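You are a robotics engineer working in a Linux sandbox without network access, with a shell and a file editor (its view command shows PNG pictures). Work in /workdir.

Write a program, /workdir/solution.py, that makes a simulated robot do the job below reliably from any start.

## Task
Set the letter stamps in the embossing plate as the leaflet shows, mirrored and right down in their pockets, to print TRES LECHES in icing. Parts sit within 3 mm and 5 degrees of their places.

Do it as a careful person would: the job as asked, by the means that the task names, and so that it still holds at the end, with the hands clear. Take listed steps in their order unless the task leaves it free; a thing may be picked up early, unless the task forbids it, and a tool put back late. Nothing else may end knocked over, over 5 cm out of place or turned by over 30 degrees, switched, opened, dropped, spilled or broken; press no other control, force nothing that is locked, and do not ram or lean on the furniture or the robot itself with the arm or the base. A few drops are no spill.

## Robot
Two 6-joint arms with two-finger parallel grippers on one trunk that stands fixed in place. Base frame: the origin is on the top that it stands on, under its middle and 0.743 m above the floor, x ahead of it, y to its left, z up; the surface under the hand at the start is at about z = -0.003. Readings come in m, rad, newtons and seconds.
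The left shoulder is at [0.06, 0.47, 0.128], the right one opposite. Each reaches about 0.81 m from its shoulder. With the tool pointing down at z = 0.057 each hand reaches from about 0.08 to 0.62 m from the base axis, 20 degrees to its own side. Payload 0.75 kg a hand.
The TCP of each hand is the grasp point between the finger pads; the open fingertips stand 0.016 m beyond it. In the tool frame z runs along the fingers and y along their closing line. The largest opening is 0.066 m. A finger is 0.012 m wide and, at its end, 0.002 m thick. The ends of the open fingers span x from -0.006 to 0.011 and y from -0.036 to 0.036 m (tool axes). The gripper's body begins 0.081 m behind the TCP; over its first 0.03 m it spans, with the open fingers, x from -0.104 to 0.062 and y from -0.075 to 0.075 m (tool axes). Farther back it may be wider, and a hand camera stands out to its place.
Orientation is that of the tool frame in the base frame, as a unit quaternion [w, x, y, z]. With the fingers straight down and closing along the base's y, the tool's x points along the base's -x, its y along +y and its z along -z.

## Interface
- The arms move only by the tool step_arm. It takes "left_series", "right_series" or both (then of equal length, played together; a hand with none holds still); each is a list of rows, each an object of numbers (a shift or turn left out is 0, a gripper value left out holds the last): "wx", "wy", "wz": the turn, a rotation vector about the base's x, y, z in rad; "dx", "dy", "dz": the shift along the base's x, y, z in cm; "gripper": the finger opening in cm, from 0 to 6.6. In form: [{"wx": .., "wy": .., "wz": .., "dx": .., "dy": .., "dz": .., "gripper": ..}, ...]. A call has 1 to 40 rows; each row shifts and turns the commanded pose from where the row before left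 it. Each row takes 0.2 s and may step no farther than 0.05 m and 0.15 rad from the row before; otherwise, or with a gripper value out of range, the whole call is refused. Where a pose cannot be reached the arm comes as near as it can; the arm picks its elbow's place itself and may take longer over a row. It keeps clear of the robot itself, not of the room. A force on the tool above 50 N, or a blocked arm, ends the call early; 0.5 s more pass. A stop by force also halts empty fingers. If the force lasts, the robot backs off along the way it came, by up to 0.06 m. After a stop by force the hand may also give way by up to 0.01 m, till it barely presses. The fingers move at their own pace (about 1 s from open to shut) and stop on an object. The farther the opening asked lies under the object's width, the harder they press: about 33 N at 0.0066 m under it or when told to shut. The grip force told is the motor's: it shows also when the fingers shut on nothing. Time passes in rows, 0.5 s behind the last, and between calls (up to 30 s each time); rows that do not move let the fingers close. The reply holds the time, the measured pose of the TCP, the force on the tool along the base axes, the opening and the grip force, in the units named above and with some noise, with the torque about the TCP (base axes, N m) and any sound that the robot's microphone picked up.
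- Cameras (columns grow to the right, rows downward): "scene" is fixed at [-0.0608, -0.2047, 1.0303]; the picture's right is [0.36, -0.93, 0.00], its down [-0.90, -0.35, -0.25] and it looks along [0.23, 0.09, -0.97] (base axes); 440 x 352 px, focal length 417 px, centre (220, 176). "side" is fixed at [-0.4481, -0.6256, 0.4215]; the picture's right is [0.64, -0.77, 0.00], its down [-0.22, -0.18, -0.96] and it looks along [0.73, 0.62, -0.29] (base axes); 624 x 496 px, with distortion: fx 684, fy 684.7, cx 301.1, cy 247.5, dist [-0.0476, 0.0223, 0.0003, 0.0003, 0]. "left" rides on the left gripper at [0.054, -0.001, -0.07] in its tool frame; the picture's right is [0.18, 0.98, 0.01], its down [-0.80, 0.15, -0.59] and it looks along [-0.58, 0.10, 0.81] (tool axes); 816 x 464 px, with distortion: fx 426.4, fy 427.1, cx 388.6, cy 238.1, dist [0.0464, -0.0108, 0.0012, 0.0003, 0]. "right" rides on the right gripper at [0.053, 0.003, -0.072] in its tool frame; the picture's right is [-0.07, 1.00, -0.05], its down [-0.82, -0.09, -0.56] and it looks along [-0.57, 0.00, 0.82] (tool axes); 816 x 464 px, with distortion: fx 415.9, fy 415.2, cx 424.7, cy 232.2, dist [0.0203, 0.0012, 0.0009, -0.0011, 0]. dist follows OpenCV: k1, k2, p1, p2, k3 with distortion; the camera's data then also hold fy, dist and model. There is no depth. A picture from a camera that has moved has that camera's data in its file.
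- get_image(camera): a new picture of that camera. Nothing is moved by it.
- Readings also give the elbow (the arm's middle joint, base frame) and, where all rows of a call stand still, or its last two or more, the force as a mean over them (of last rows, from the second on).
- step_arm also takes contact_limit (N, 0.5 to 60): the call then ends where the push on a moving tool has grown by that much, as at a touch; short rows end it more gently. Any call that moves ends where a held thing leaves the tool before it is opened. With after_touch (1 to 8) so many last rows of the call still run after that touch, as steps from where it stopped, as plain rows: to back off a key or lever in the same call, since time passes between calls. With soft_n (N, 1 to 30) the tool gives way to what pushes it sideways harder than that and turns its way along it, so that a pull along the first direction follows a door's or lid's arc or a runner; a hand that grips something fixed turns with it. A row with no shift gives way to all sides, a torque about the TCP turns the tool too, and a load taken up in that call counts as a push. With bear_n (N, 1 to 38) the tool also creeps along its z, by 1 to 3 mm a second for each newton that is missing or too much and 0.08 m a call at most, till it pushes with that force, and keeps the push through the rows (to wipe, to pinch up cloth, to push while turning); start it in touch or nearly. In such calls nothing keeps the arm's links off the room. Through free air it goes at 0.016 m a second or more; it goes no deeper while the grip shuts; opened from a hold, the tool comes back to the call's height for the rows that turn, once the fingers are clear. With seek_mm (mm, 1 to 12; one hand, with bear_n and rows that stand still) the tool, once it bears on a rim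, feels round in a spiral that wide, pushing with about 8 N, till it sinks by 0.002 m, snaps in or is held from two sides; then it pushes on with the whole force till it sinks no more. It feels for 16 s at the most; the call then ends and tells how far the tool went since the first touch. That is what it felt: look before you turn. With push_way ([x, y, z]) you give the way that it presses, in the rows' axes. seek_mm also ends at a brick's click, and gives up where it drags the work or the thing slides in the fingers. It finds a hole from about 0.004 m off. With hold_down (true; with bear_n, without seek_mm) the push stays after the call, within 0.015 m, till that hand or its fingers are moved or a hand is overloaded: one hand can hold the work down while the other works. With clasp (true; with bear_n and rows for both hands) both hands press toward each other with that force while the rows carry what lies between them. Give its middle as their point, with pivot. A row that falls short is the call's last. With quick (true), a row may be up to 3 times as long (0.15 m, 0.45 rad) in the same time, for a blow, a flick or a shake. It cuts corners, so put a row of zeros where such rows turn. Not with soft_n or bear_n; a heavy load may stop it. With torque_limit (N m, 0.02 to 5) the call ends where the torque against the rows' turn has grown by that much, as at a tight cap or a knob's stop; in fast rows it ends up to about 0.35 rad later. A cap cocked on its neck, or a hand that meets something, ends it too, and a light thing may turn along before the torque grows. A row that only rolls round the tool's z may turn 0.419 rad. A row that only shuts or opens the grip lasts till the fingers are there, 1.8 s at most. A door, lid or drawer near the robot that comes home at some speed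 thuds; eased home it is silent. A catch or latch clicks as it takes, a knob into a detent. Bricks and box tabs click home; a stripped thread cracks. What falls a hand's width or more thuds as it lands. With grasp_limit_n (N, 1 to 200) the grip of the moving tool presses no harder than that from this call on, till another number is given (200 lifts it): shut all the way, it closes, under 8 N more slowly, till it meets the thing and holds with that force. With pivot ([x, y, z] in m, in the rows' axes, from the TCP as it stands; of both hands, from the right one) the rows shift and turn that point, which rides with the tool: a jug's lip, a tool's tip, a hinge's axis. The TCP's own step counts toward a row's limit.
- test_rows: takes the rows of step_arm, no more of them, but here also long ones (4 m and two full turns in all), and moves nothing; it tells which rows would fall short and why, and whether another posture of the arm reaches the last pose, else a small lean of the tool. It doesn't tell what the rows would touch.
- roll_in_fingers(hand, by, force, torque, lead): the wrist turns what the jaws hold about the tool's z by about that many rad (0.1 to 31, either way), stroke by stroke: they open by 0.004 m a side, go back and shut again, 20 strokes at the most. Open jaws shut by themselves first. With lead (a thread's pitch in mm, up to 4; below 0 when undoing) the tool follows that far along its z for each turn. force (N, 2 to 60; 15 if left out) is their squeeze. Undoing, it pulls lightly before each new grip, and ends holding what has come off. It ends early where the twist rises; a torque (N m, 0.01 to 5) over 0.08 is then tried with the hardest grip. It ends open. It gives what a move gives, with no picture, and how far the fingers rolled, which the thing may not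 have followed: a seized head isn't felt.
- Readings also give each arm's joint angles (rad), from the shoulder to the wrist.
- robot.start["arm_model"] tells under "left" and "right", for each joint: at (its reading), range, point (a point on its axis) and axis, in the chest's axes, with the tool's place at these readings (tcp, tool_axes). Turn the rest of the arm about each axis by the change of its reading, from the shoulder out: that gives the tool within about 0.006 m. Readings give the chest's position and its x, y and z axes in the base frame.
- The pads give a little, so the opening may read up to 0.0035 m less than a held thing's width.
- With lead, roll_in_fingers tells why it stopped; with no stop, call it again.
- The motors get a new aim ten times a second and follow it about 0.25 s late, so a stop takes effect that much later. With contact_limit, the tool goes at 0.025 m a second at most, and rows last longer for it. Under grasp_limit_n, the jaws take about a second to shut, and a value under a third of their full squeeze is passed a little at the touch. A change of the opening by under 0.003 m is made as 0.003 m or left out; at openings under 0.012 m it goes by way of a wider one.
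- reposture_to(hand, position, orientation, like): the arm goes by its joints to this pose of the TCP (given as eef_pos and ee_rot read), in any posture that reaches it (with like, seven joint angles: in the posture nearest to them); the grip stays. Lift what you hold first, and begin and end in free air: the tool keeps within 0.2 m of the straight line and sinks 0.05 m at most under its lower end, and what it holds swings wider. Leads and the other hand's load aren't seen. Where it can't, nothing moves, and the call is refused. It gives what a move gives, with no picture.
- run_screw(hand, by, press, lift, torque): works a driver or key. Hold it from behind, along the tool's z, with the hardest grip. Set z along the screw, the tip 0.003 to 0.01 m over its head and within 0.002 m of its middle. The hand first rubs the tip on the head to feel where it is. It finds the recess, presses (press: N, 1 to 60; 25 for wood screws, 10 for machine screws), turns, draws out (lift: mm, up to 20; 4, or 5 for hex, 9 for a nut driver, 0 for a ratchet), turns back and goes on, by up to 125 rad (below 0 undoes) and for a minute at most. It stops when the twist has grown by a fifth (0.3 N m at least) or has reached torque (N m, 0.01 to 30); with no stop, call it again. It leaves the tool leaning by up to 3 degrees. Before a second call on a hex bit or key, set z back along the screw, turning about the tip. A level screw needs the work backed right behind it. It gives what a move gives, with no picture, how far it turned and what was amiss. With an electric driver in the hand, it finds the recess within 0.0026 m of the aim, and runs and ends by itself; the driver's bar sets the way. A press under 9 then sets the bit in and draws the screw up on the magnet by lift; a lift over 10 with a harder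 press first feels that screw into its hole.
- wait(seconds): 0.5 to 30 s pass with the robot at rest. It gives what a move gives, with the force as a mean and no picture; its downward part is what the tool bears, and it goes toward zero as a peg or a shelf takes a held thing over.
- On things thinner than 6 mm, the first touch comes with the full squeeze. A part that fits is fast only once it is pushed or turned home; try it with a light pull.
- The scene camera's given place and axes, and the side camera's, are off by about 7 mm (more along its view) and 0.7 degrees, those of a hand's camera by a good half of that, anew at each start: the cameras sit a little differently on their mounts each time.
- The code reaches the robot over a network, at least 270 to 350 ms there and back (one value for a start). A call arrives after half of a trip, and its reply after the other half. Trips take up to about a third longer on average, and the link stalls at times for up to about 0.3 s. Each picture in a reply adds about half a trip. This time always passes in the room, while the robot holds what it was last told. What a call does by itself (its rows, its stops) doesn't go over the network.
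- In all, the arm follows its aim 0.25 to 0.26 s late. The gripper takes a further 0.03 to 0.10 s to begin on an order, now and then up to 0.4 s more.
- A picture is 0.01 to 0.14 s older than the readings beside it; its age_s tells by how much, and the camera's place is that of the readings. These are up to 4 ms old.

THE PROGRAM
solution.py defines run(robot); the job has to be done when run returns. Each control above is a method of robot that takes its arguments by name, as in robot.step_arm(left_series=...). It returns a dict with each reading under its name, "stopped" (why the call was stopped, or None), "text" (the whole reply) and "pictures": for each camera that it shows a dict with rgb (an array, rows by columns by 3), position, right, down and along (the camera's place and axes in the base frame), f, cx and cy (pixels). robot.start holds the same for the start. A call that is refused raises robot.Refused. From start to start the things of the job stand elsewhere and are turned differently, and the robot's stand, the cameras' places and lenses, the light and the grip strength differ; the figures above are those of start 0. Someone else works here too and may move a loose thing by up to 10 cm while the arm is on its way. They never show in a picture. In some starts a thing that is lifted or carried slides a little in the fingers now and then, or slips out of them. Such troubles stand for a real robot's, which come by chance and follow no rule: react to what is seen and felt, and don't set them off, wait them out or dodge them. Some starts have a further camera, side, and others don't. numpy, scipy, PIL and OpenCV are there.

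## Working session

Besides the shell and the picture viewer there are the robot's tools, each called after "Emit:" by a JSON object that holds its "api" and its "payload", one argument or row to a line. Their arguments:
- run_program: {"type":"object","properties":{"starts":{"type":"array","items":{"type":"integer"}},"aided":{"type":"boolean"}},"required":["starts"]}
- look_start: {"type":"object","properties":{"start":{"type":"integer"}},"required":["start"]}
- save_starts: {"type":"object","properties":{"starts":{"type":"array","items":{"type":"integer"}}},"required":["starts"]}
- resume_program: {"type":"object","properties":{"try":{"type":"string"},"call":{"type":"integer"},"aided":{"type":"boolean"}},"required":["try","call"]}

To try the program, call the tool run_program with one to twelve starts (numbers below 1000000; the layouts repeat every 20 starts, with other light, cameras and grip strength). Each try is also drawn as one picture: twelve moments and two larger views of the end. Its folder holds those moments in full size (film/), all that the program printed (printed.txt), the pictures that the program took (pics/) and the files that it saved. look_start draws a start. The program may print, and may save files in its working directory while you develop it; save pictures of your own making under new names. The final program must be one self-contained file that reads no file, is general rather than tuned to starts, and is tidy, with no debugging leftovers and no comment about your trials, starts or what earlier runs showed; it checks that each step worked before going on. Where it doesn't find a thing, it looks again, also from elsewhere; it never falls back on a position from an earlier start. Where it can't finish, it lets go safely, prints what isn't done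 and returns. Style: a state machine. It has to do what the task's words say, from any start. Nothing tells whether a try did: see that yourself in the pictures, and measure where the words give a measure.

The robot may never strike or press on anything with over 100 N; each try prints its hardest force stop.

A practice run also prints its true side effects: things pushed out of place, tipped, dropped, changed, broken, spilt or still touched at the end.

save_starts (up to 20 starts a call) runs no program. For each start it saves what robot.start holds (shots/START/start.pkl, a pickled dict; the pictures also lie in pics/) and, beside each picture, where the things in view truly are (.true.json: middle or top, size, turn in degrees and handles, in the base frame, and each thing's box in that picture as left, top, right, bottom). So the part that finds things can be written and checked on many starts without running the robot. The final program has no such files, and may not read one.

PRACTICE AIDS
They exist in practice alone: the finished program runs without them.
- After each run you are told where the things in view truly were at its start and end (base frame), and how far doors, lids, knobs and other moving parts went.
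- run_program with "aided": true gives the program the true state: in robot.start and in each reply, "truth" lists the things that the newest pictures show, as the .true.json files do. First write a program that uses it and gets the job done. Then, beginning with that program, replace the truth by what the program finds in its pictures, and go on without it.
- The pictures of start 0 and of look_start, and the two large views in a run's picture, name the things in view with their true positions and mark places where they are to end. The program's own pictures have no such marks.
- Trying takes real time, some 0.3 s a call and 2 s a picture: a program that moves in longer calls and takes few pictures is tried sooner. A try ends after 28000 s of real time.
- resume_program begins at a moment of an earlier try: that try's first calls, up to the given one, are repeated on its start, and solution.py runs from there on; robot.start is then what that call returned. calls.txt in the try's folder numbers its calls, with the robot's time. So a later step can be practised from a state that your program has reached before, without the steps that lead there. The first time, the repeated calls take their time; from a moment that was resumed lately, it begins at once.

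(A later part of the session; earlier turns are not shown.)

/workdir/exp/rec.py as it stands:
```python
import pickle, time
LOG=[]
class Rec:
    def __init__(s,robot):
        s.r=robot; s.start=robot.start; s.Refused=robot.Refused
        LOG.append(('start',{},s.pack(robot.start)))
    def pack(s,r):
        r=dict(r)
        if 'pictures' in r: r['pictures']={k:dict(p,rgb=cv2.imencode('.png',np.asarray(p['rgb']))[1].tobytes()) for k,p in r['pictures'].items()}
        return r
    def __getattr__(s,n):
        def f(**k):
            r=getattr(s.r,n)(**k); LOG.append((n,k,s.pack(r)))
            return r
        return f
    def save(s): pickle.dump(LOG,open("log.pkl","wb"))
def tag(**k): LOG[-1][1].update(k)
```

```bash
cd /workdir && grep -v '^   seat.*True' runs/013_start56/trace.txt | cut -c1-210 | sed -n '1,400p' | grep -n "" | sed -n '30,150p'
```

```text
30:[348-357] put_down  cpu 0 -> choose
31:[358-363] locate R (242.8 -0.8 1.0) yaw -149 tilt 0 read True cpu 0 -> decide
32:   TEST 364 right hand would fall short: row 12 (row 12: the arm would meet the other arm; short by 0.043 m and 0.297 rad; no clear posture reaches the last pose from here; it does with the tool turned by [0.10
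33:   TEST 365 right hand would fall short: row 23, 24, 25, 26, 27, 28, 29, 30, 31, 32, 33, 34, 35, 36 (row 23: the arm would meet the other arm; short by 0.033 m and 0.227 rad; no clear posture reaches the last p
34:   TEST 366 right hand would fall short: row 27, 28, 29, 30, 31, 32, 33, 34, 35, 36 (row 27: the arm would meet the other arm; short by 0.006 m and 0.0 rad; no clear posture reaches the last pose from here; it 
35:   TEST 367 right hand would fall short: row 24, 25, 26, 27, 28, 29, 30, 31, 32, 33, 34, 35, 36 (row 24: the arm would meet the other arm; short by 0.034 m and 0.244 rad; no clear posture reaches the last pose 
36:   TEST 368 right hand would fall short: row 31, 32, 33, 34, 35, 36 (row 31: the arm would meet the other arm; short by 0.004 m and 0.0 rad; no clear posture reaches the last pose from here; it does with the to
37:   TEST 369 right hand would fall short: row 33, 34, 35, 36 (row 33: the arm would meet the other arm; short by 0.009 m and 0.0 rad; no clear posture reaches the last pose from here; it does with the tool turne
38:[364-369] decide right cost 0.0/0.0 final True w 24 open 38 pitch 0 to (368.4 -102.1 14.1) yaw -89 tilt 0 cpu 0 -> decide
39:   TEST 370 right hand would fall short: row 11, 12 (row 11: the arm would meet the other arm; short by 0.037 m and 0.035 rad; no clear posture reaches the last pose from here; it does with the tool turned by [
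40:   TEST 371 right hand would fall short: row 23, 24, 27, 30, 31 (row 23: the arm would meet the other arm; short by 0.039 m and 0.035 rad; no clear posture reaches the last pose from here)
41:   TEST 372 right hand would fall short: row 28, 29, 30, 31, 32, 33, 34, 35, 36 (row 28: the arm would meet the other arm; short by 0.006 m and 0.0 rad; no clear posture reaches the last pose from here)
42:   TEST 373 right hand would fall short: row 24, 25, 26, 27, 28, 29, 30, 31, 32, 33, 34, 35, 36 (row 24: the arm would meet the other arm; short by 0.038 m and 0.035 rad; no clear posture reaches the last pose 
43:   TEST 374 right hand would fall short: row 32, 33, 34, 35, 36 (row 32: the arm would meet the other arm; short by 0.01 m and 0.0 rad; no clear posture reaches the last pose from here; it does with the tool tu
44:   TEST 375 right hand would fall short: row 33, 34, 35, 36 (row 33: the arm would meet the other arm; short by 0.006 m and 0.0 rad; no clear posture reaches the last pose from here)
45:[370-375] decide right cost 0.0/0.0 final True w 24 open 38 pitch 0 to (368.4 -102.1 14.1) yaw -89 tilt 0 cpu 0 -> decide
46:   TEST 376 right hand would fall short: row 12 (row 12: the arm would meet the other arm; short by 0.049 m and 0.314 rad; another posture of the arm reaches the last pose)
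47:   TEST 377 right hand would fall short: row 23, 24, 25, 26, 27, 28, 29, 30, 31, 32, 33, 34, 35, 36 (row 23: the arm would meet the other arm; short by 0.034 m and 0.227 rad; no clear posture reaches the last p
48:   TEST 378 right hand would fall short: row 35, 36 (row 35: the arm would meet the other arm; short by 0.005 m and 0.0 rad; another posture of the arm reaches the last pose)
49:   TEST 379 right hand would fall short: row 24, 25, 26, 27, 28, 29, 30, 31, 32, 33, 34, 35, 36 (row 24: the arm would meet the other arm; short by 0.025 m and 0.175 rad; another posture of the arm reaches the 
50:   TEST 380 right hand would fall short: row 36 (row 36: the arm would meet the other arm; short by 0.01 m and 0.0 rad; no clear posture reaches the last pose from here; it does with the tool turned by [0.244, 
51:   TEST 381 right hand would fall short: row 36 (row 36: the arm would meet the other arm; short by 0.009 m and 0.0 rad; no clear posture reaches the last pose from here; it does with the tool turned by [0.244,
52:[376-381] decide right cost 0.4/0.2 final True w 24 open 38 pitch 10 to (368.4 -102.1 14.1) yaw -89 tilt 0 cpu 1 -> decide
53:   TEST 382 right hand would fall short: row 12 (row 12: the arm would meet the other arm; short by 0.046 m and 0.052 rad; no clear posture reaches the last pose from here; it does with the tool turned by [0.24
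54:   TEST 383 right hand would fall short: row 23, 24, 25, 27, 29, 30, 31 (row 23: the arm would meet the other arm; short by 0.036 m and 0.035 rad; no clear posture reaches the last pose from here; it does with 
55:   TEST 384 right hand would fall short: row 33, 34, 35, 36 (row 33: the arm would meet the other arm; short by 0.006 m and 0.0 rad; no clear posture reaches the last pose from here; it does with the tool turne
56:   TEST 385 right hand would fall short: row 24, 25, 26, 27, 28, 29, 30, 31, 32, 33, 34, 35, 36 (row 24: the arm would meet the other arm; short by 0.027 m and 0.035 rad; no clear posture reaches the last pose 
57:   TEST 386 right hand would fall short: row 34, 35, 36 (row 34: the arm would meet the other arm; short by 0.004 m and 0.0 rad; no clear posture reaches the last pose from here; it does with the tool turned by
58:   TEST 387 right hand would fall short: row 35, 36 (row 35: the arm would meet the other arm; short by 0.006 m and 0.0 rad; no clear posture reaches the last pose from here; it does with the tool turned by [0.
59:[382-387] decide right cost 0.4/0.2 final True w 24 open 38 pitch 10 to (368.4 -102.1 14.1) yaw -89 tilt 0 cpu 1 -> decide
60:   TEST 388 right hand would fall short: row 12 (row 12: the arm would meet the other arm; short by 0.033 m and 0.227 rad; no clear posture reaches the last pose from here; it does with the tool turned by [0.08
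61:   TEST 389 right hand would fall short: row 23, 24, 25, 26, 27, 28, 29, 30, 31, 32, 33, 34, 35, 36 (row 23: the arm would meet the other arm; short by 0.02 m and 0.14 rad; no clear posture reaches the last pos
62:   TEST 390 right hand would fall short: row 23, 24, 25, 26, 27, 28, 29, 30, 31, 32, 33, 34, 35, 36 (row 23: the arm would meet the other arm; short by 0.004 m and 0.035 rad; no clear posture reaches the last p
63:   TEST 391 right hand would fall short: row 24, 25, 26, 27, 28, 29, 30, 31, 32, 33, 34, 35, 36 (row 24: the arm would meet the other arm; short by 0.042 m and 0.297 rad; no clear posture reaches the last pose 
64:   TEST 392 right hand would fall short: row 30, 31, 32, 33, 34, 35, 36 (row 30: the arm would meet the other arm; short by 0.011 m and 0.0 rad; no clear posture reaches the last pose from here; it does with th
65:   TEST 393 right hand would fall short: row 32, 33, 34, 35, 36 (row 32: the arm would meet the other arm; short by 0.014 m and 0.0 rad; no clear posture reaches the last pose from here; it does with the tool t
66:[388-393] decide right cost 0.5/0.2 final True w 24 open 38 pitch 10 to (368.4 -102.1 14.1) yaw -89 tilt 0 cpu 1 -> decide
67:   TEST 394 right hand would fall short: row 12 (row 12: the arm would meet the other arm; short by 0.035 m and 0.035 rad; no clear posture reaches the last pose from here; it does with the tool turned by [0.08
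68:   TEST 395 right hand would fall short: row 23, 24, 28, 30, 31 (row 23: the arm would meet the other arm; short by 0.037 m and 0.035 rad; no clear posture reaches the last pose from here; it does with the tool
69:   TEST 396 right hand would fall short: row 24, 25, 26, 27, 28, 29, 30, 31, 32, 33, 34, 35, 36 (row 24: the arm would meet the other arm; short by 0.04 m and 0.052 rad; no clear posture reaches the last pose f
70:   TEST 397 right hand would fall short: row 24, 25, 26, 27, 28, 29, 30, 31, 32, 33, 34, 35, 36 (row 24: the arm would meet the other arm; short by 0.04 m and 0.035 rad; no clear posture reaches the last pose f
71:   TEST 398 right hand would fall short: row 30, 31, 32, 33, 34, 35, 36 (row 30: the arm would meet the other arm; short by 0.006 m and 0.0 rad; no clear posture reaches the last pose from here; it does with th
72:   TEST 399 right hand would fall short: row 32, 33, 34, 35, 36 (row 32: the arm would meet the other arm; short by 0.006 m and 0.0 rad; no clear posture reaches the last pose from here; it does with the tool t
73:[394-399] decide right cost 0.6/0.3 final True w 24 open 38 pitch 10 to (368.4 -102.1 14.1) yaw -89 tilt 0 cpu 1 -> decide
74:   TEST 401 right hand would fall short: row 18, 19, 20, 21, 22, 23, 24, 25, 26, 27, 28, 29, 30, 31, 32, 33, 34, 35, 36, 37 (row 18: the arm would meet the other arm; short by 0.005 m and 0.0 rad; another postu
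75:[400-401] decide right cost 1.6/0.6 final True w 24 open 38 pitch 20 to (368.4 -102.1 14.1) yaw -89 tilt 0 cpu 0 -> decide
76:   TEST 402 right hand would fall short: row 12 (row 12: the arm would meet the other arm; short by 0.014 m and 0.017 rad; no clear posture reaches the last pose from here; it does with the tool turned by [0.22
77:   TEST 403 right hand would fall short: row 23, 24, 27, 30, 31 (row 23: the arm would meet the other arm; short by 0.034 m and 0.035 rad; no clear posture reaches the last pose from here; it does with the tool
78:   TEST 404 right hand would fall short: row 34, 35, 36 (row 34: the arm would meet the other arm; short by 0.005 m and 0.0 rad; no clear posture reaches the last pose from here; it does with the tool turned by
79:   TEST 405 right hand would fall short: row 31, 32, 33, 34, 35, 36 (row 31: the arm would meet the other arm; short by 0.005 m and 0.0 rad; no clear posture reaches the last pose from here; it does with the to
80:   TEST 406 right hand would fall short: row 35, 36 (row 35: the arm would meet the other arm; short by 0.008 m and 0.0 rad; no clear posture reaches the last pose from here; it does with the tool turned by [0.
81:   TEST 407 right hand would fall short: row 36 (row 36: the arm would meet the other arm; short by 0.016 m and 0.0 rad; no clear posture reaches the last pose from here; it does with the tool turned by [0.227,
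82:[402-407] decide right cost 1.6/0.6 final True w 24 open 38 pitch 20 to (368.4 -102.1 14.1) yaw -89 tilt 0 cpu 1 -> decide
83:   TEST 408 right hand would fall short: row 11, 12 (row 11: the arm would meet the other arm; short by 0.035 m and 0.244 rad; no clear posture reaches the last pose from here; it does with the tool turned by [
84:   TEST 409 right hand would fall short: row 23, 24, 25, 26, 27, 28, 29, 30, 31, 32, 33, 34, 35, 36 (row 23: the arm would meet the other arm; short by 0.006 m and 0.035 rad; no clear posture reaches the last p
85:   TEST 410 right hand would fall short: row 23, 24, 25, 26, 27, 28, 29, 30, 31, 32, 33, 34, 35, 36 (row 23: the arm would meet the other arm; short by 0.004 m and 0.035 rad; no clear posture reaches the last p
86:   TEST 411 right hand would fall short: row 28, 29, 30, 31, 32, 33, 34, 35, 36 (row 28: the arm would meet the other arm; short by 0.006 m and 0.0 rad; no clear posture reaches the last pose from here; it does
87:   TEST 412 right hand would fall short: row 30, 31, 32, 33, 34, 35, 36 (row 30: the arm would meet the other arm; short by 0.004 m and 0.0 rad; no clear posture reaches the last pose from here; it does with th
88:[408-412] decide right cost 3.3/2.1 final True w 24 open 38 pitch 20 to (368.4 -102.1 14.1) yaw -89 tilt 0 cpu 0 -> decide
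89:   TEST 414 right hand would fall short: row 37, 38, 39, 40 (row 37: the arm would meet the other arm; short by 0.007 m and 0.0 rad; another posture of the arm reaches the last pose)
90:[413-414] decide right cost 3.6/1.4 final True w 24 open 38 pitch 30 to (368.4 -102.1 14.1) yaw -89 tilt 0 cpu 0 -> decide
91:   TEST 415 right hand would fall short: row 12 (row 12: the arm would meet the other arm; short by 0.008 m and 0.017 rad; no clear posture reaches the last pose from here; it does with the tool turned by [0.07
92:   TEST 416 right hand would fall short: row 24, 25, 26, 27, 28, 29, 30, 31, 32, 33, 34, 35, 36 (row 24: the arm would meet the other arm; short by 0.004 m and 0.0 rad; no clear posture reaches the last pose fr
93:   TEST 417 right hand would fall short: row 36 (row 36: the arm would meet the other arm; short by 0.005 m and 0.0 rad; no clear posture reaches the last pose from here; it does with the tool turned by [0.07, 
94:   TEST 418 right hand would fall short: row 35, 36 (row 35: the arm would meet the other arm; short by 0.009 m and 0.0 rad; no clear posture reaches the last pose from here; it does with the tool turned by [0.
95:   TEST 419 right hand would fall short: row 36 (row 36: the arm would meet the other arm; short by 0.005 m and 0.0 rad; no clear posture reaches the last pose from here; it does with the tool turned by [0.07, 
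96:   TEST 420 right hand would fall short: row 36 (row 36: the arm would meet the other arm; short by 0.005 m and 0.0 rad; no clear posture reaches the last pose from here; it does with the tool turned by [0.07, 
97:[415-420] decide right cost 3.6/1.4 final True w 24 open 38 pitch 30 to (368.4 -102.1 14.1) yaw -89 tilt 0 cpu 1 -> decide
98:   TEST 422 right hand would fall short: row 13, 14, 15, 16, 17, 18, 19, 20, 21, 22, 23, 24, 25, 26, 27, 28, 29, 30, 31, 32, 33, 34, 35, 36, 37, 38, 39, 40 (row 13: the arm would meet the other arm; short by 0.
99:[421-422] decide right cost 4.0/2.5 final True w 24 open 38 pitch 20 to (368.4 -102.1 14.1) yaw -89 tilt 0 cpu 0 -> decide
100:[423-424] decide left cost 5.0/1.4 final True w 24 open 38 pitch 30 to (368.4 -102.1 14.1) yaw -89 tilt 0 cpu 0 -> grasp
101:[425-437] grasp hold (0.1 0.1 -0.2)(-0.5 0.0 -1.2) w 0.0229 cpu 0 -> carry_over
102:[442-449] aim hold (0.1 -0.1 0.0)(-0.4 0.4 -1.4) w 0.0228 miss (-0.0 -0.1 -0.0)(-0.7 -0.2 15.0) cpu 1 -> insert
103:[450-457] insert 8 (-0.2 -0.1 -0.1) (-1.1 0.7 12.4) (-0.9 0.1 12.4) (-0.7 -0.0 8.9) (-0.2 0.1 6.1) (-0.1 0.3 5.6) (-0.1 0.6 4.5) (-0.1 0.3 2.4) (-0.2 0.5 0.9) cpu 0 -> release
104:[458-462] release plate (339.3 -89.1 12.0) yaw -89 tilt 0 cpu 0 -> choose
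105:[463-470] locate E (242.4 -348.9 10.0) yaw 159 tilt 0 read True cpu 1 -> decide
106:[471-472] decide right cost 0.2/0.2 final True w 24 open 38 pitch 0 to (367.0 -75.1 14.1) yaw -89 tilt 0 cpu 0 -> grasp
107:[473-485] grasp hold (-0.1 0.2 -0.2)(-0.2 0.0 0.5) w 0.0228 cpu 0 -> carry_over
108:[490-497] aim hold (0.1 0.2 0.3)(-0.4 0.3 0.1) w 0.0228 miss (0.1 -0.3 -0.2)(0.6 0.9 16.3) cpu 1 -> insert
109:[498-507] insert 10 (-0.0 -0.2 -0.1) (0.9 1.8 15.3) (1.3 2.1 13.1) (1.3 2.3 11.5) (-0.4 -0.2 8.1) (-0.2 0.1 8.1) (-0.5 0.2 5.8) (0.2 0.6 5.0) (-0.1 0.4 1.8) (-0.3 -0.2 0.0) (0.1 0.4 0.1) cpu 0 -> release
110:[508-512] release plate (339.8 -88.6 12.5) yaw -89 tilt 0 cpu 0 -> choose
111:[513-518] locate S (404.8 -292.9 8.1) yaw -172 tilt 0 read True cpu 0 -> decide
112:[519-520] decide right cost 0.0/0.0 final True w 24 open 38 pitch 0 to (367.3 -47.8 14.6) yaw -89 tilt 0 cpu 0 -> grasp
113:[521-533] grasp hold (-0.0 0.2 -0.1)(0.7 0.0 -0.4) w 0.0228 cpu 0 -> carry_over
114:   DROP 538 S (371.0 -45.4 71.7) yaw -89 tilt 2
115:[534-539] carry_over SETBACK stamp S slipped out of the fingers
116:[540-539] recover  cpu 0 -> choose
117:[540-607] survey (340.0 -88.6 12.4) yaw -89 tilt 0 S3.0(366.4 -48.4) H2.4(345.5 202.0) S2.4(441.5 163.0) E2.2(317.0 292.0) P2.2(285.5 134.5) C1.9(299.8 -413.0) L1.9(173.8 313.7) E1.7(369.5 -366.5) A1.0(246.5 -2
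118:   seat 611 3 S False (0.7 -0.1 -0.9)(0.1 -0.1 -2.1) 0.29 0.06
119:[608-611] locate S (370.3 -48.1 18.8) yaw -89 tilt 107 read False cpu 2 -> examine
120:[612-619] examine S (368.7 -49.0 18.9) yaw -90 tilt 91 read True cpu 5 -> decide
121:[620-621] decide right cost 61.2/50.4 final False w 20 open 27 pitch 60 to (240.0 -50.0 5.9) yaw 60 tilt 20 cpu 5 -> grasp
122:[622-633] grasp SETBACK the fingers did not get down beside stamp S
123:[634-635] recover  cpu 0 -> choose
124:   seat 641 3 S False (0.6 -0.1 -1.6)(0.0 -0.1 -2.1) 0.30 0.05
125:[636-641] locate S (371.0 -44.0 17.3) yaw -90 tilt 95 read False cpu 3 -> examine
126:[642-653] examine S (370.4 -45.1 21.6) yaw -92 tilt 89 read True cpu 7 -> decide
127:[654-655] decide right cost 45.6/35.8 final False w 20 open 27 pitch 50 to (240.0 -50.0 5.9) yaw 180 tilt 20 cpu 4 -> grasp
128:[656-667] grasp SETBACK the fingers did not get down beside stamp S
129:[668-669] recover  cpu 0 -> choose
130:[670-675] locate S (381.5 -34.7 15.9) yaw 93 tilt 151 read False cpu 4 -> examine
131:[676-679] examine S (380.5 -37.0 20.9) yaw -89 tilt 90 read True cpu 8 -> decide
132:[680-681] decide right cost 32.7/22.9 final False w 20 open 27 pitch 50 to (240.0 -50.0 5.9) yaw 60 tilt 20 cpu 6 -> grasp
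133:[682-693] grasp SETBACK the fingers did not get down beside stamp S
134:[694-695] recover  cpu 0 -> choose
135:   seat 699 3 S False (-0.6 -0.5 -3.6)(-0.2 0.1 -0.5) 0.27 0.02
136:[696-699] locate S (381.0 -36.4 20.0) yaw -96 tilt 84 read False cpu 3 -> examine
137:[700-707] examine S (383.0 -36.8 20.1) yaw -96 tilt 89 read True cpu 5 -> decide
138:[708-709] decide right cost 45.3/35.4 final False w 20 open 27 pitch 50 to (450.0 -100.0 5.9) yaw 150 tilt 20 cpu 3 -> grasp
139:[710-722] grasp hold (0.4 -0.1 0.1)(-1.3 -0.0 2.2) w 0.019 cpu 3 -> carry_over
140:[727-736] put_down  cpu 0 -> choose
141:[737-742] locate S (452.8 -99.4 1.9) yaw -32 tilt 0 read True cpu 0 -> decide
142:[743-744] decide right cost 0.5/0.2 final True w 24 open 38 pitch 10 to (383.2 -37.1 15.2) yaw 90 tilt 0 cpu 0 -> grasp
143:[745-757] grasp hold (-0.1 0.0 -0.0)(0.4 -0.0 0.8) w 0.0228 cpu 0 -> carry_over
144:[762-769] aim hold (-0.2 -0.3 0.2)(0.5 0.4 -0.5) w 0.0228 miss (0.3 -0.2 -0.4)(2.1 0.4 14.6) cpu 1 -> insert
145:[770-787] insert 18 (0.6 0.3 -0.2) (2.1 0.6 12.9) (2.2 0.6 10.1) (0.7 1.4 9.5) (-0.7 -0.6 6.7) (-1.1 -0.8 7.0) (-0.3 -0.8 7.0) (-0.3 -0.8 6.9) (-0.3 -0.8 6.9) (0.6 1.0 7.4) (0.6 1.1 7.4) (-0.0 -0.0 6.2) (-0.0 -
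146:[788-792] release plate (356.8 -78.1 12.4) yaw -89 tilt 0 cpu 0 -> choose
147:[793-800] locate L (170.5 318.0 -0.7) yaw 127 tilt 0 read True cpu 1 -> decide
148:[801-802] decide left cost 9.6/3.8 final True w 24 open 38 pitch 30 to (329.7 -145.9 14.3) yaw -89 tilt 0 cpu 0 -> grasp
149:[803-815] grasp hold (0.0 -0.1 0.1)(0.2 0.0 -0.9) w 0.0228 cpu 0 -> carry_over
150:[820-827] aim hold (-0.2 -5.1 0.2)(1.0 -0.2 -5.1) w 0.0228 miss (-0.3 0.1 0.2)(1.7 -0.5 24.7) cpu 1 -> insert
```

```bash
cd /workdir && cp -r src src_013 && grep -v '^   seat.*True\|^   TEST\|^   TEXT\|recover' runs/013_start56/trace.txt | cut -c1-200 | sed -n '/^\[803/,$p' | head -75; grep TEXT runs/013_start56/trace.txt | cut -c1-250 | sed -n '1,4p;200,201p'; ls runs/*/log.pkl | wc -l; ls v
```

```text
[803-815] grasp hold (0.0 -0.1 0.1)(0.2 0.0 -0.9) w 0.0228 cpu 0 -> carry_over
[820-827] aim hold (-0.2 -5.1 0.2)(1.0 -0.2 -5.1) w 0.0228 miss (-0.3 0.1 0.2)(1.7 -0.5 24.7) cpu 1 -> insert
[828-837] insert 10 (-1.3 -0.5 0.2) (1.7 -0.6 24.5) (1.7 -0.1 22.6) (1.8 -0.5 22.7) (1.1 0.4 19.5) (1.6 -0.5 19.8) (1.5 0.2 17.7) (1.7 -0.2 17.9) (1.6 -0.1 16.7) (1.8 -0.4 15.5) (2.0 -1.0 13.9) cpu 0 
[838-837] try_again  cpu 0 -> carry_over
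[842-849] aim hold (-0.4 -2.0 0.3)(-0.0 0.4 -1.8) w 0.0228 miss (-0.5 -0.1 -0.1)(-1.4 -1.5 16.7) cpu 1 -> insert
[850-865] insert 16 (-0.2 -1.1 0.2) (-1.4 -0.7 14.3) (-1.1 -0.9 13.2) (-1.4 -0.8 8.1) (-1.2 -0.7 7.9) (-1.3 -0.7 8.0) (-1.2 -0.7 8.0) (-1.1 -0.7 8.0) (-1.0 -0.7 7.9) (0.9 0.6 7.2) (0.9 0.6 7.2) (0.4 0
[866-870] release plate (355.7 -79.2 12.2) yaw -89 tilt 1 cpu 0 -> choose
[871-878] locate E (369.1 -363.6 9.8) yaw 77 tilt 0 read True cpu 1 -> decide
[879-880] decide right cost 0.0/0.0 final True w 24 open 38 pitch 0 to (328.5 -120.2 14.0) yaw -89 tilt 1 cpu 0 -> grasp
[881-893] grasp hold (-0.1 0.1 -0.0)(0.6 0.0 0.7) w 0.0228 cpu 0 -> carry_over
   DROP 899 E (332.2 -120.8 66.8) yaw -89 tilt 3
[898-900] aim SETBACK stamp E slipped out of the fingers
[901-968] survey (356.5 -78.7 12.4) yaw -89 tilt 0 E3.0(330.8 -119.3) H2.4(345.5 202.0) P2.4(287.0 136.0) S2.3(441.5 163.0) E2.2(317.0 291.2) C1.9(299.0 -413.0) A1.0(246.5 -269.0) L0.7(277.3 277.7) L0
   seat 972 5 E False (0.9 0.3 -6.4)(0.1 -0.1 -3.8) 0.26 0.02
[969-972] locate E (329.2 -119.9 17.9) yaw -69 tilt 84 read False cpu 7 -> examine
[973-980] examine E (331.0 -119.6 18.2) yaw 98 tilt 88 read True cpu 11 -> decide
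[981-982] decide right cost 60.9/50.3 final False w 24 open 31 pitch 60 to (260.0 -110.0 6.0) yaw -0 tilt 28 cpu 3 -> grasp
[983-994] grasp SETBACK stopped in row 3 (right hand): the force on the tool passed its limit at 50 N (the readings are from after the stop); the commanded pose is now the measured one
   seat 1002 5 E False (0.9 -0.6 -6.0)(-0.1 -0.0 -3.6) 0.26 0.05
[997-1002] locate E (334.3 -116.3 19.9) yaw 174 tilt 148 read False cpu 7 -> examine
[1003-1006] examine E (333.3 -116.9 19.1) yaw 99 tilt 87 read True cpu 6 -> decide
[1007-1008] decide right cost 55.8/46.6 final False w 24 open 31 pitch 50 to (260.0 -110.0 5.2) yaw -0 tilt 20 cpu 2 -> grasp
[1009-1020] grasp SETBACK the fingers did not get down beside stamp E
   seat 1028 5 E False (0.8 -1.0 -6.7)(0.0 -0.1 -3.8) 0.29 0.06
[1023-1028] locate E (343.6 -105.1 17.1) yaw -47 tilt 73 read False cpu 7 -> examine
[1029-1036] examine E (344.7 -105.8 18.4) yaw 100 tilt 87 read True cpu 13 -> decide
[1037-1038] decide right cost 57.6/46.9 final False w 24 open 31 pitch 60 to (260.0 -100.0 6.0) yaw -0 tilt 28 cpu 3 -> grasp
[1039-1050] grasp SETBACK stopped in row 7 (right hand): the force on the tool passed its limit at 50 N (the readings are from after the stop); the commanded pose is now the measured one
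   seat 1056 5 E False (0.9 -0.6 -6.6)(-0.1 -0.0 -4.5) 0.28 0.03
[1053-1056] locate E (351.3 -100.5 20.2) yaw 172 tilt 150 read False cpu 8 -> examine
[1057-1060] examine E (350.7 -100.2 19.1) yaw 99 tilt 87 read True cpu 6 -> decide
[1061-1062] decide right cost 56.6/47.2 final False w 24 open 31 pitch 50 to (260.0 -110.0 5.2) yaw -0 tilt 20 cpu 2 -> grasp
[1063-1074] grasp SETBACK the fingers did not get down beside stamp E
[1077-1080] locate E (359.2 -93.0 19.4) yaw 109 tilt 97 read False cpu 8 -> examine
[1081-1096] examine E (361.5 -92.2 18.1) yaw 96 tilt 88 read True cpu 45 -> decide
[1097-1098] decide right cost 58.3/47.8 final False w 24 open 31 pitch 60 to (260.0 -110.0 5.2) yaw -60 tilt 20 cpu 3 -> grasp
[1099-1110] grasp SETBACK the fingers did not get down beside stamp E
[1113-1116] locate E (371.6 -86.9 18.6) yaw 113 tilt 97 read False cpu 8 -> examine
[1117-1132] examine E (373.3 -86.5 18.3) yaw 98 tilt 88 read True cpu 43 -> decide
[1133-1134] decide right cost 56.2/45.6 final False w 24 open 31 pitch 60 to (260.0 -110.0 5.2) yaw 0 tilt 20 cpu 3 -> grasp
[1135-1140] grasp SETBACK stamp E did not lie as it had been seen
[1143-1146] locate E (373.5 -85.9 18.1) yaw -110 tilt 100 read False cpu 8 -> examine
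[1147-1154] examine E (373.2 -86.9 18.3) yaw 99 tilt 88 read True cpu 15 -> decide
[1155-1156] decide right cost 59.0/48.1 final False w 24 open 31 pitch 60 to (260.0 -110.0 6.0) yaw 0 tilt 28 cpu 5 -> grasp
[1157-1168] grasp SETBACK the fingers did not get down beside stamp E
[1171-1176] locate E (378.9 -79.4 11.7) yaw 78 tilt 155 read False cpu 7 -> examine
[1177-1192] examine E (377.2 -82.4 18.8) yaw 98 tilt 88 read True cpu 54 -> decide
[1193-1194] decide right cost 51.6/42.1 final False w 24 open 31 pitch 50 to (260.0 -110.0 5.2) yaw -60 tilt 20 cpu 3 -> grasp
[1195-1206] grasp SETBACK the fingers did not get down beside stamp E
[1209-1212] locate E (376.7 -82.0 19.6) yaw 104 tilt 85 read True cpu 15 -> choose
[1213-1218] locate E (315.9 293.0 9.0) yaw 51 tilt 0 read True cpu 1 -> decide
[1219-1220] decide left cost 4.2/1.5 final True w 24 open 38 pitch 30 to (350.9 -100.5 14.5) yaw -90 tilt 0 cpu 0 -> grasp
[1221-1233] grasp hold (-0.1 -0.1 0.1)(0.8 0.0 0.9) w 0.0228 cpu 0 -> carry_over
[1238-1239] aim hold (-0.2 8.3 0.3)(1.2 0.4 0.9) w 0.0228 miss (-7.9 -0.7 -2.7)(-34.8 -26.8 54.7) cpu 1 -> try_again
[1240-1239] try_again  cpu 0 -> carry_over
[1242-1249] aim hold (0.6 5.0 0.2)(1.0 0.1 0.8) w 0.0228 miss (1.8 -0.0 0.3)(3.0 -2.0 26.7) cpu 1 -> try_again
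[1250-1249] try_again  cpu 0 -> carry_over
[1254-1261] aim hold (0.9 7.3 0.4)(1.3 0.2 1.0) w 0.0228 miss (-0.7 -0.4 0.1)(3.7 -2.2 26.9) cpu 1 -> try_again
[1262-1261] try_again SETBACK stamp E could not be lined up with its pocket
[1268-1276] put_down  cpu 0 -> choose
[1277-1284] locate E (261.1 -51.1 3.5) yaw -119 tilt 0 read True cpu 1 -> decide
[1285-1286] decide right cost 0.0/0.0 final True w 24 open 38 pitch 0 to (390.4 -74.0 13.6) yaw -86 tilt 1 cpu 0 -> grasp
[1287-1299] grasp hold (-0.1 0.3 -0.2)(0.7 -0.0 1.6) w 0.0228 cpu 0 -> carry_over
[1304-1311] aim hold (-0.3 0.2 0.4)(0.3 0.1 1.7) w 0.0228 miss (1.2 -1.2 -0.1)(0.3 5.7 26.5) cpu 3 -> try_again
[1312-1311] try_again  cpu 0 -> carry_over
[1318-1325] aim hold (-0.2 0.3 0.3)(0.3 0.2 1.8) w 0.0228 miss (1.8 -1.1 0.2)(-0.3 6.7 26.6) cpu 3 -> try_again
[1326-1325] try_again  cpu 0 -> carry_over
[1332-1339] aim hold (-0.2 0.1 0.4)(0.1 0.2 1.9) w 0.0228 miss (1.3 -1.0 0.1)(0.7 5.8 26.6) cpu 2 -> try_again
[1340-1339] try_again SETBACK stamp E could not be lined up with its pocket
[1346-1354] put_down  cpu 0 -> choose
[1355-1360] locate E (259.7 -50.4 3.2) yaw -0 tilt 1 read True cpu 1 -> decide
[1361-1362] decide right cost 0.0/0.0 final True w 24 open 38 pitch 0 to (391.1 -72.9 13.9) yaw -85 tilt 0 cpu 0 -> grasp
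[1363-1375] grasp hold (0.2 0.2 -0.2)(1.9 0.0 1.3) w 0.0228 cpu 0 -> carry_over
[1380-1387] aim hold (-0.4 -0.8 0.2)(1.2 0.6 1.7) w 0.0228 miss (1.5 -0.8 0.6)(0.9 4.2 26.1) cpu 3 -> try_again
[1388-1387] try_again  cpu 0 -> carry_over
   TEXT 994 ['stops so far: 1, the hardest at 50 N', 'stopped in row 3 (right hand): the force on the tool passed its limit at 50 N (the readings are from after the stop); the commanded pose is now the measured one']
   TEXT 995 ['stops so far: 1, the hardest at 50 N']
   TEXT 996 ['stops so far: 1, the hardest at 50 N']
   TEXT 997 ['stops so far: 1, the hardest at 50 N']
   TEXT 1298 ['stops so far: 2, the hardest at 50 N']
   TEXT 1299 ['stops so far: 2, the hardest at 50 N']
15
a.py
bound.pkl
box.py
cache_10_40.pkl
cache_8_1.pkl
cache_8_4.pkl
cache_9_40.pkl
cache_9_46.pkl
cache_9_47.pkl
cache_9_48.pkl
cache_9_53.pkl
cache_9_54.pkl
cache_9_56.pkl
cache_9_57.pkl
cal.pkl
cal.py
cal2.py
cal3.py
col.py
ed.py
ed2.py
fing.py
fric.py
g.py
ims0.pkl
ims1.pkl
ins.py
leaf.png
leaf.py
lefts.png
lf.pkl
lf.py
lib.py
m.png
m2.png
mont.py
o0
o1
o1.txt
o2.txt
ov.py
ov2.py
platefit.py
rights.png
scenes0.png
scenes1.png
sides.png
st.py
sum.py
sv.py
t1.py
t10.py
t11.py
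t12.py
t2.py
t3.py
t4.py
t5.py
t6.py
t7.py
t8.py
t9.py
tr.py
views.pkl
```

```bash
cd /workdir && wc -l src/*.py && cat dev.sh
```

```text
  166 src/10_geometry.py
  180 src/20_view.py
   36 src/25_fingers.py
   97 src/30_plate.py
   51 src/35_calibration.py
  212 src/40_stamps.py
  118 src/45_survey.py
  148 src/50_arm.py
  209 src/55_planning.py
  155 src/60_bench.py
  453 src/70_job.py
 1825 total
cd /workdir && cat src/*.py exp/rec.py exp/dev.py > solution.py && python3 -c "import ast;ast.parse(open('solution.py').read())" && echo built dev
```

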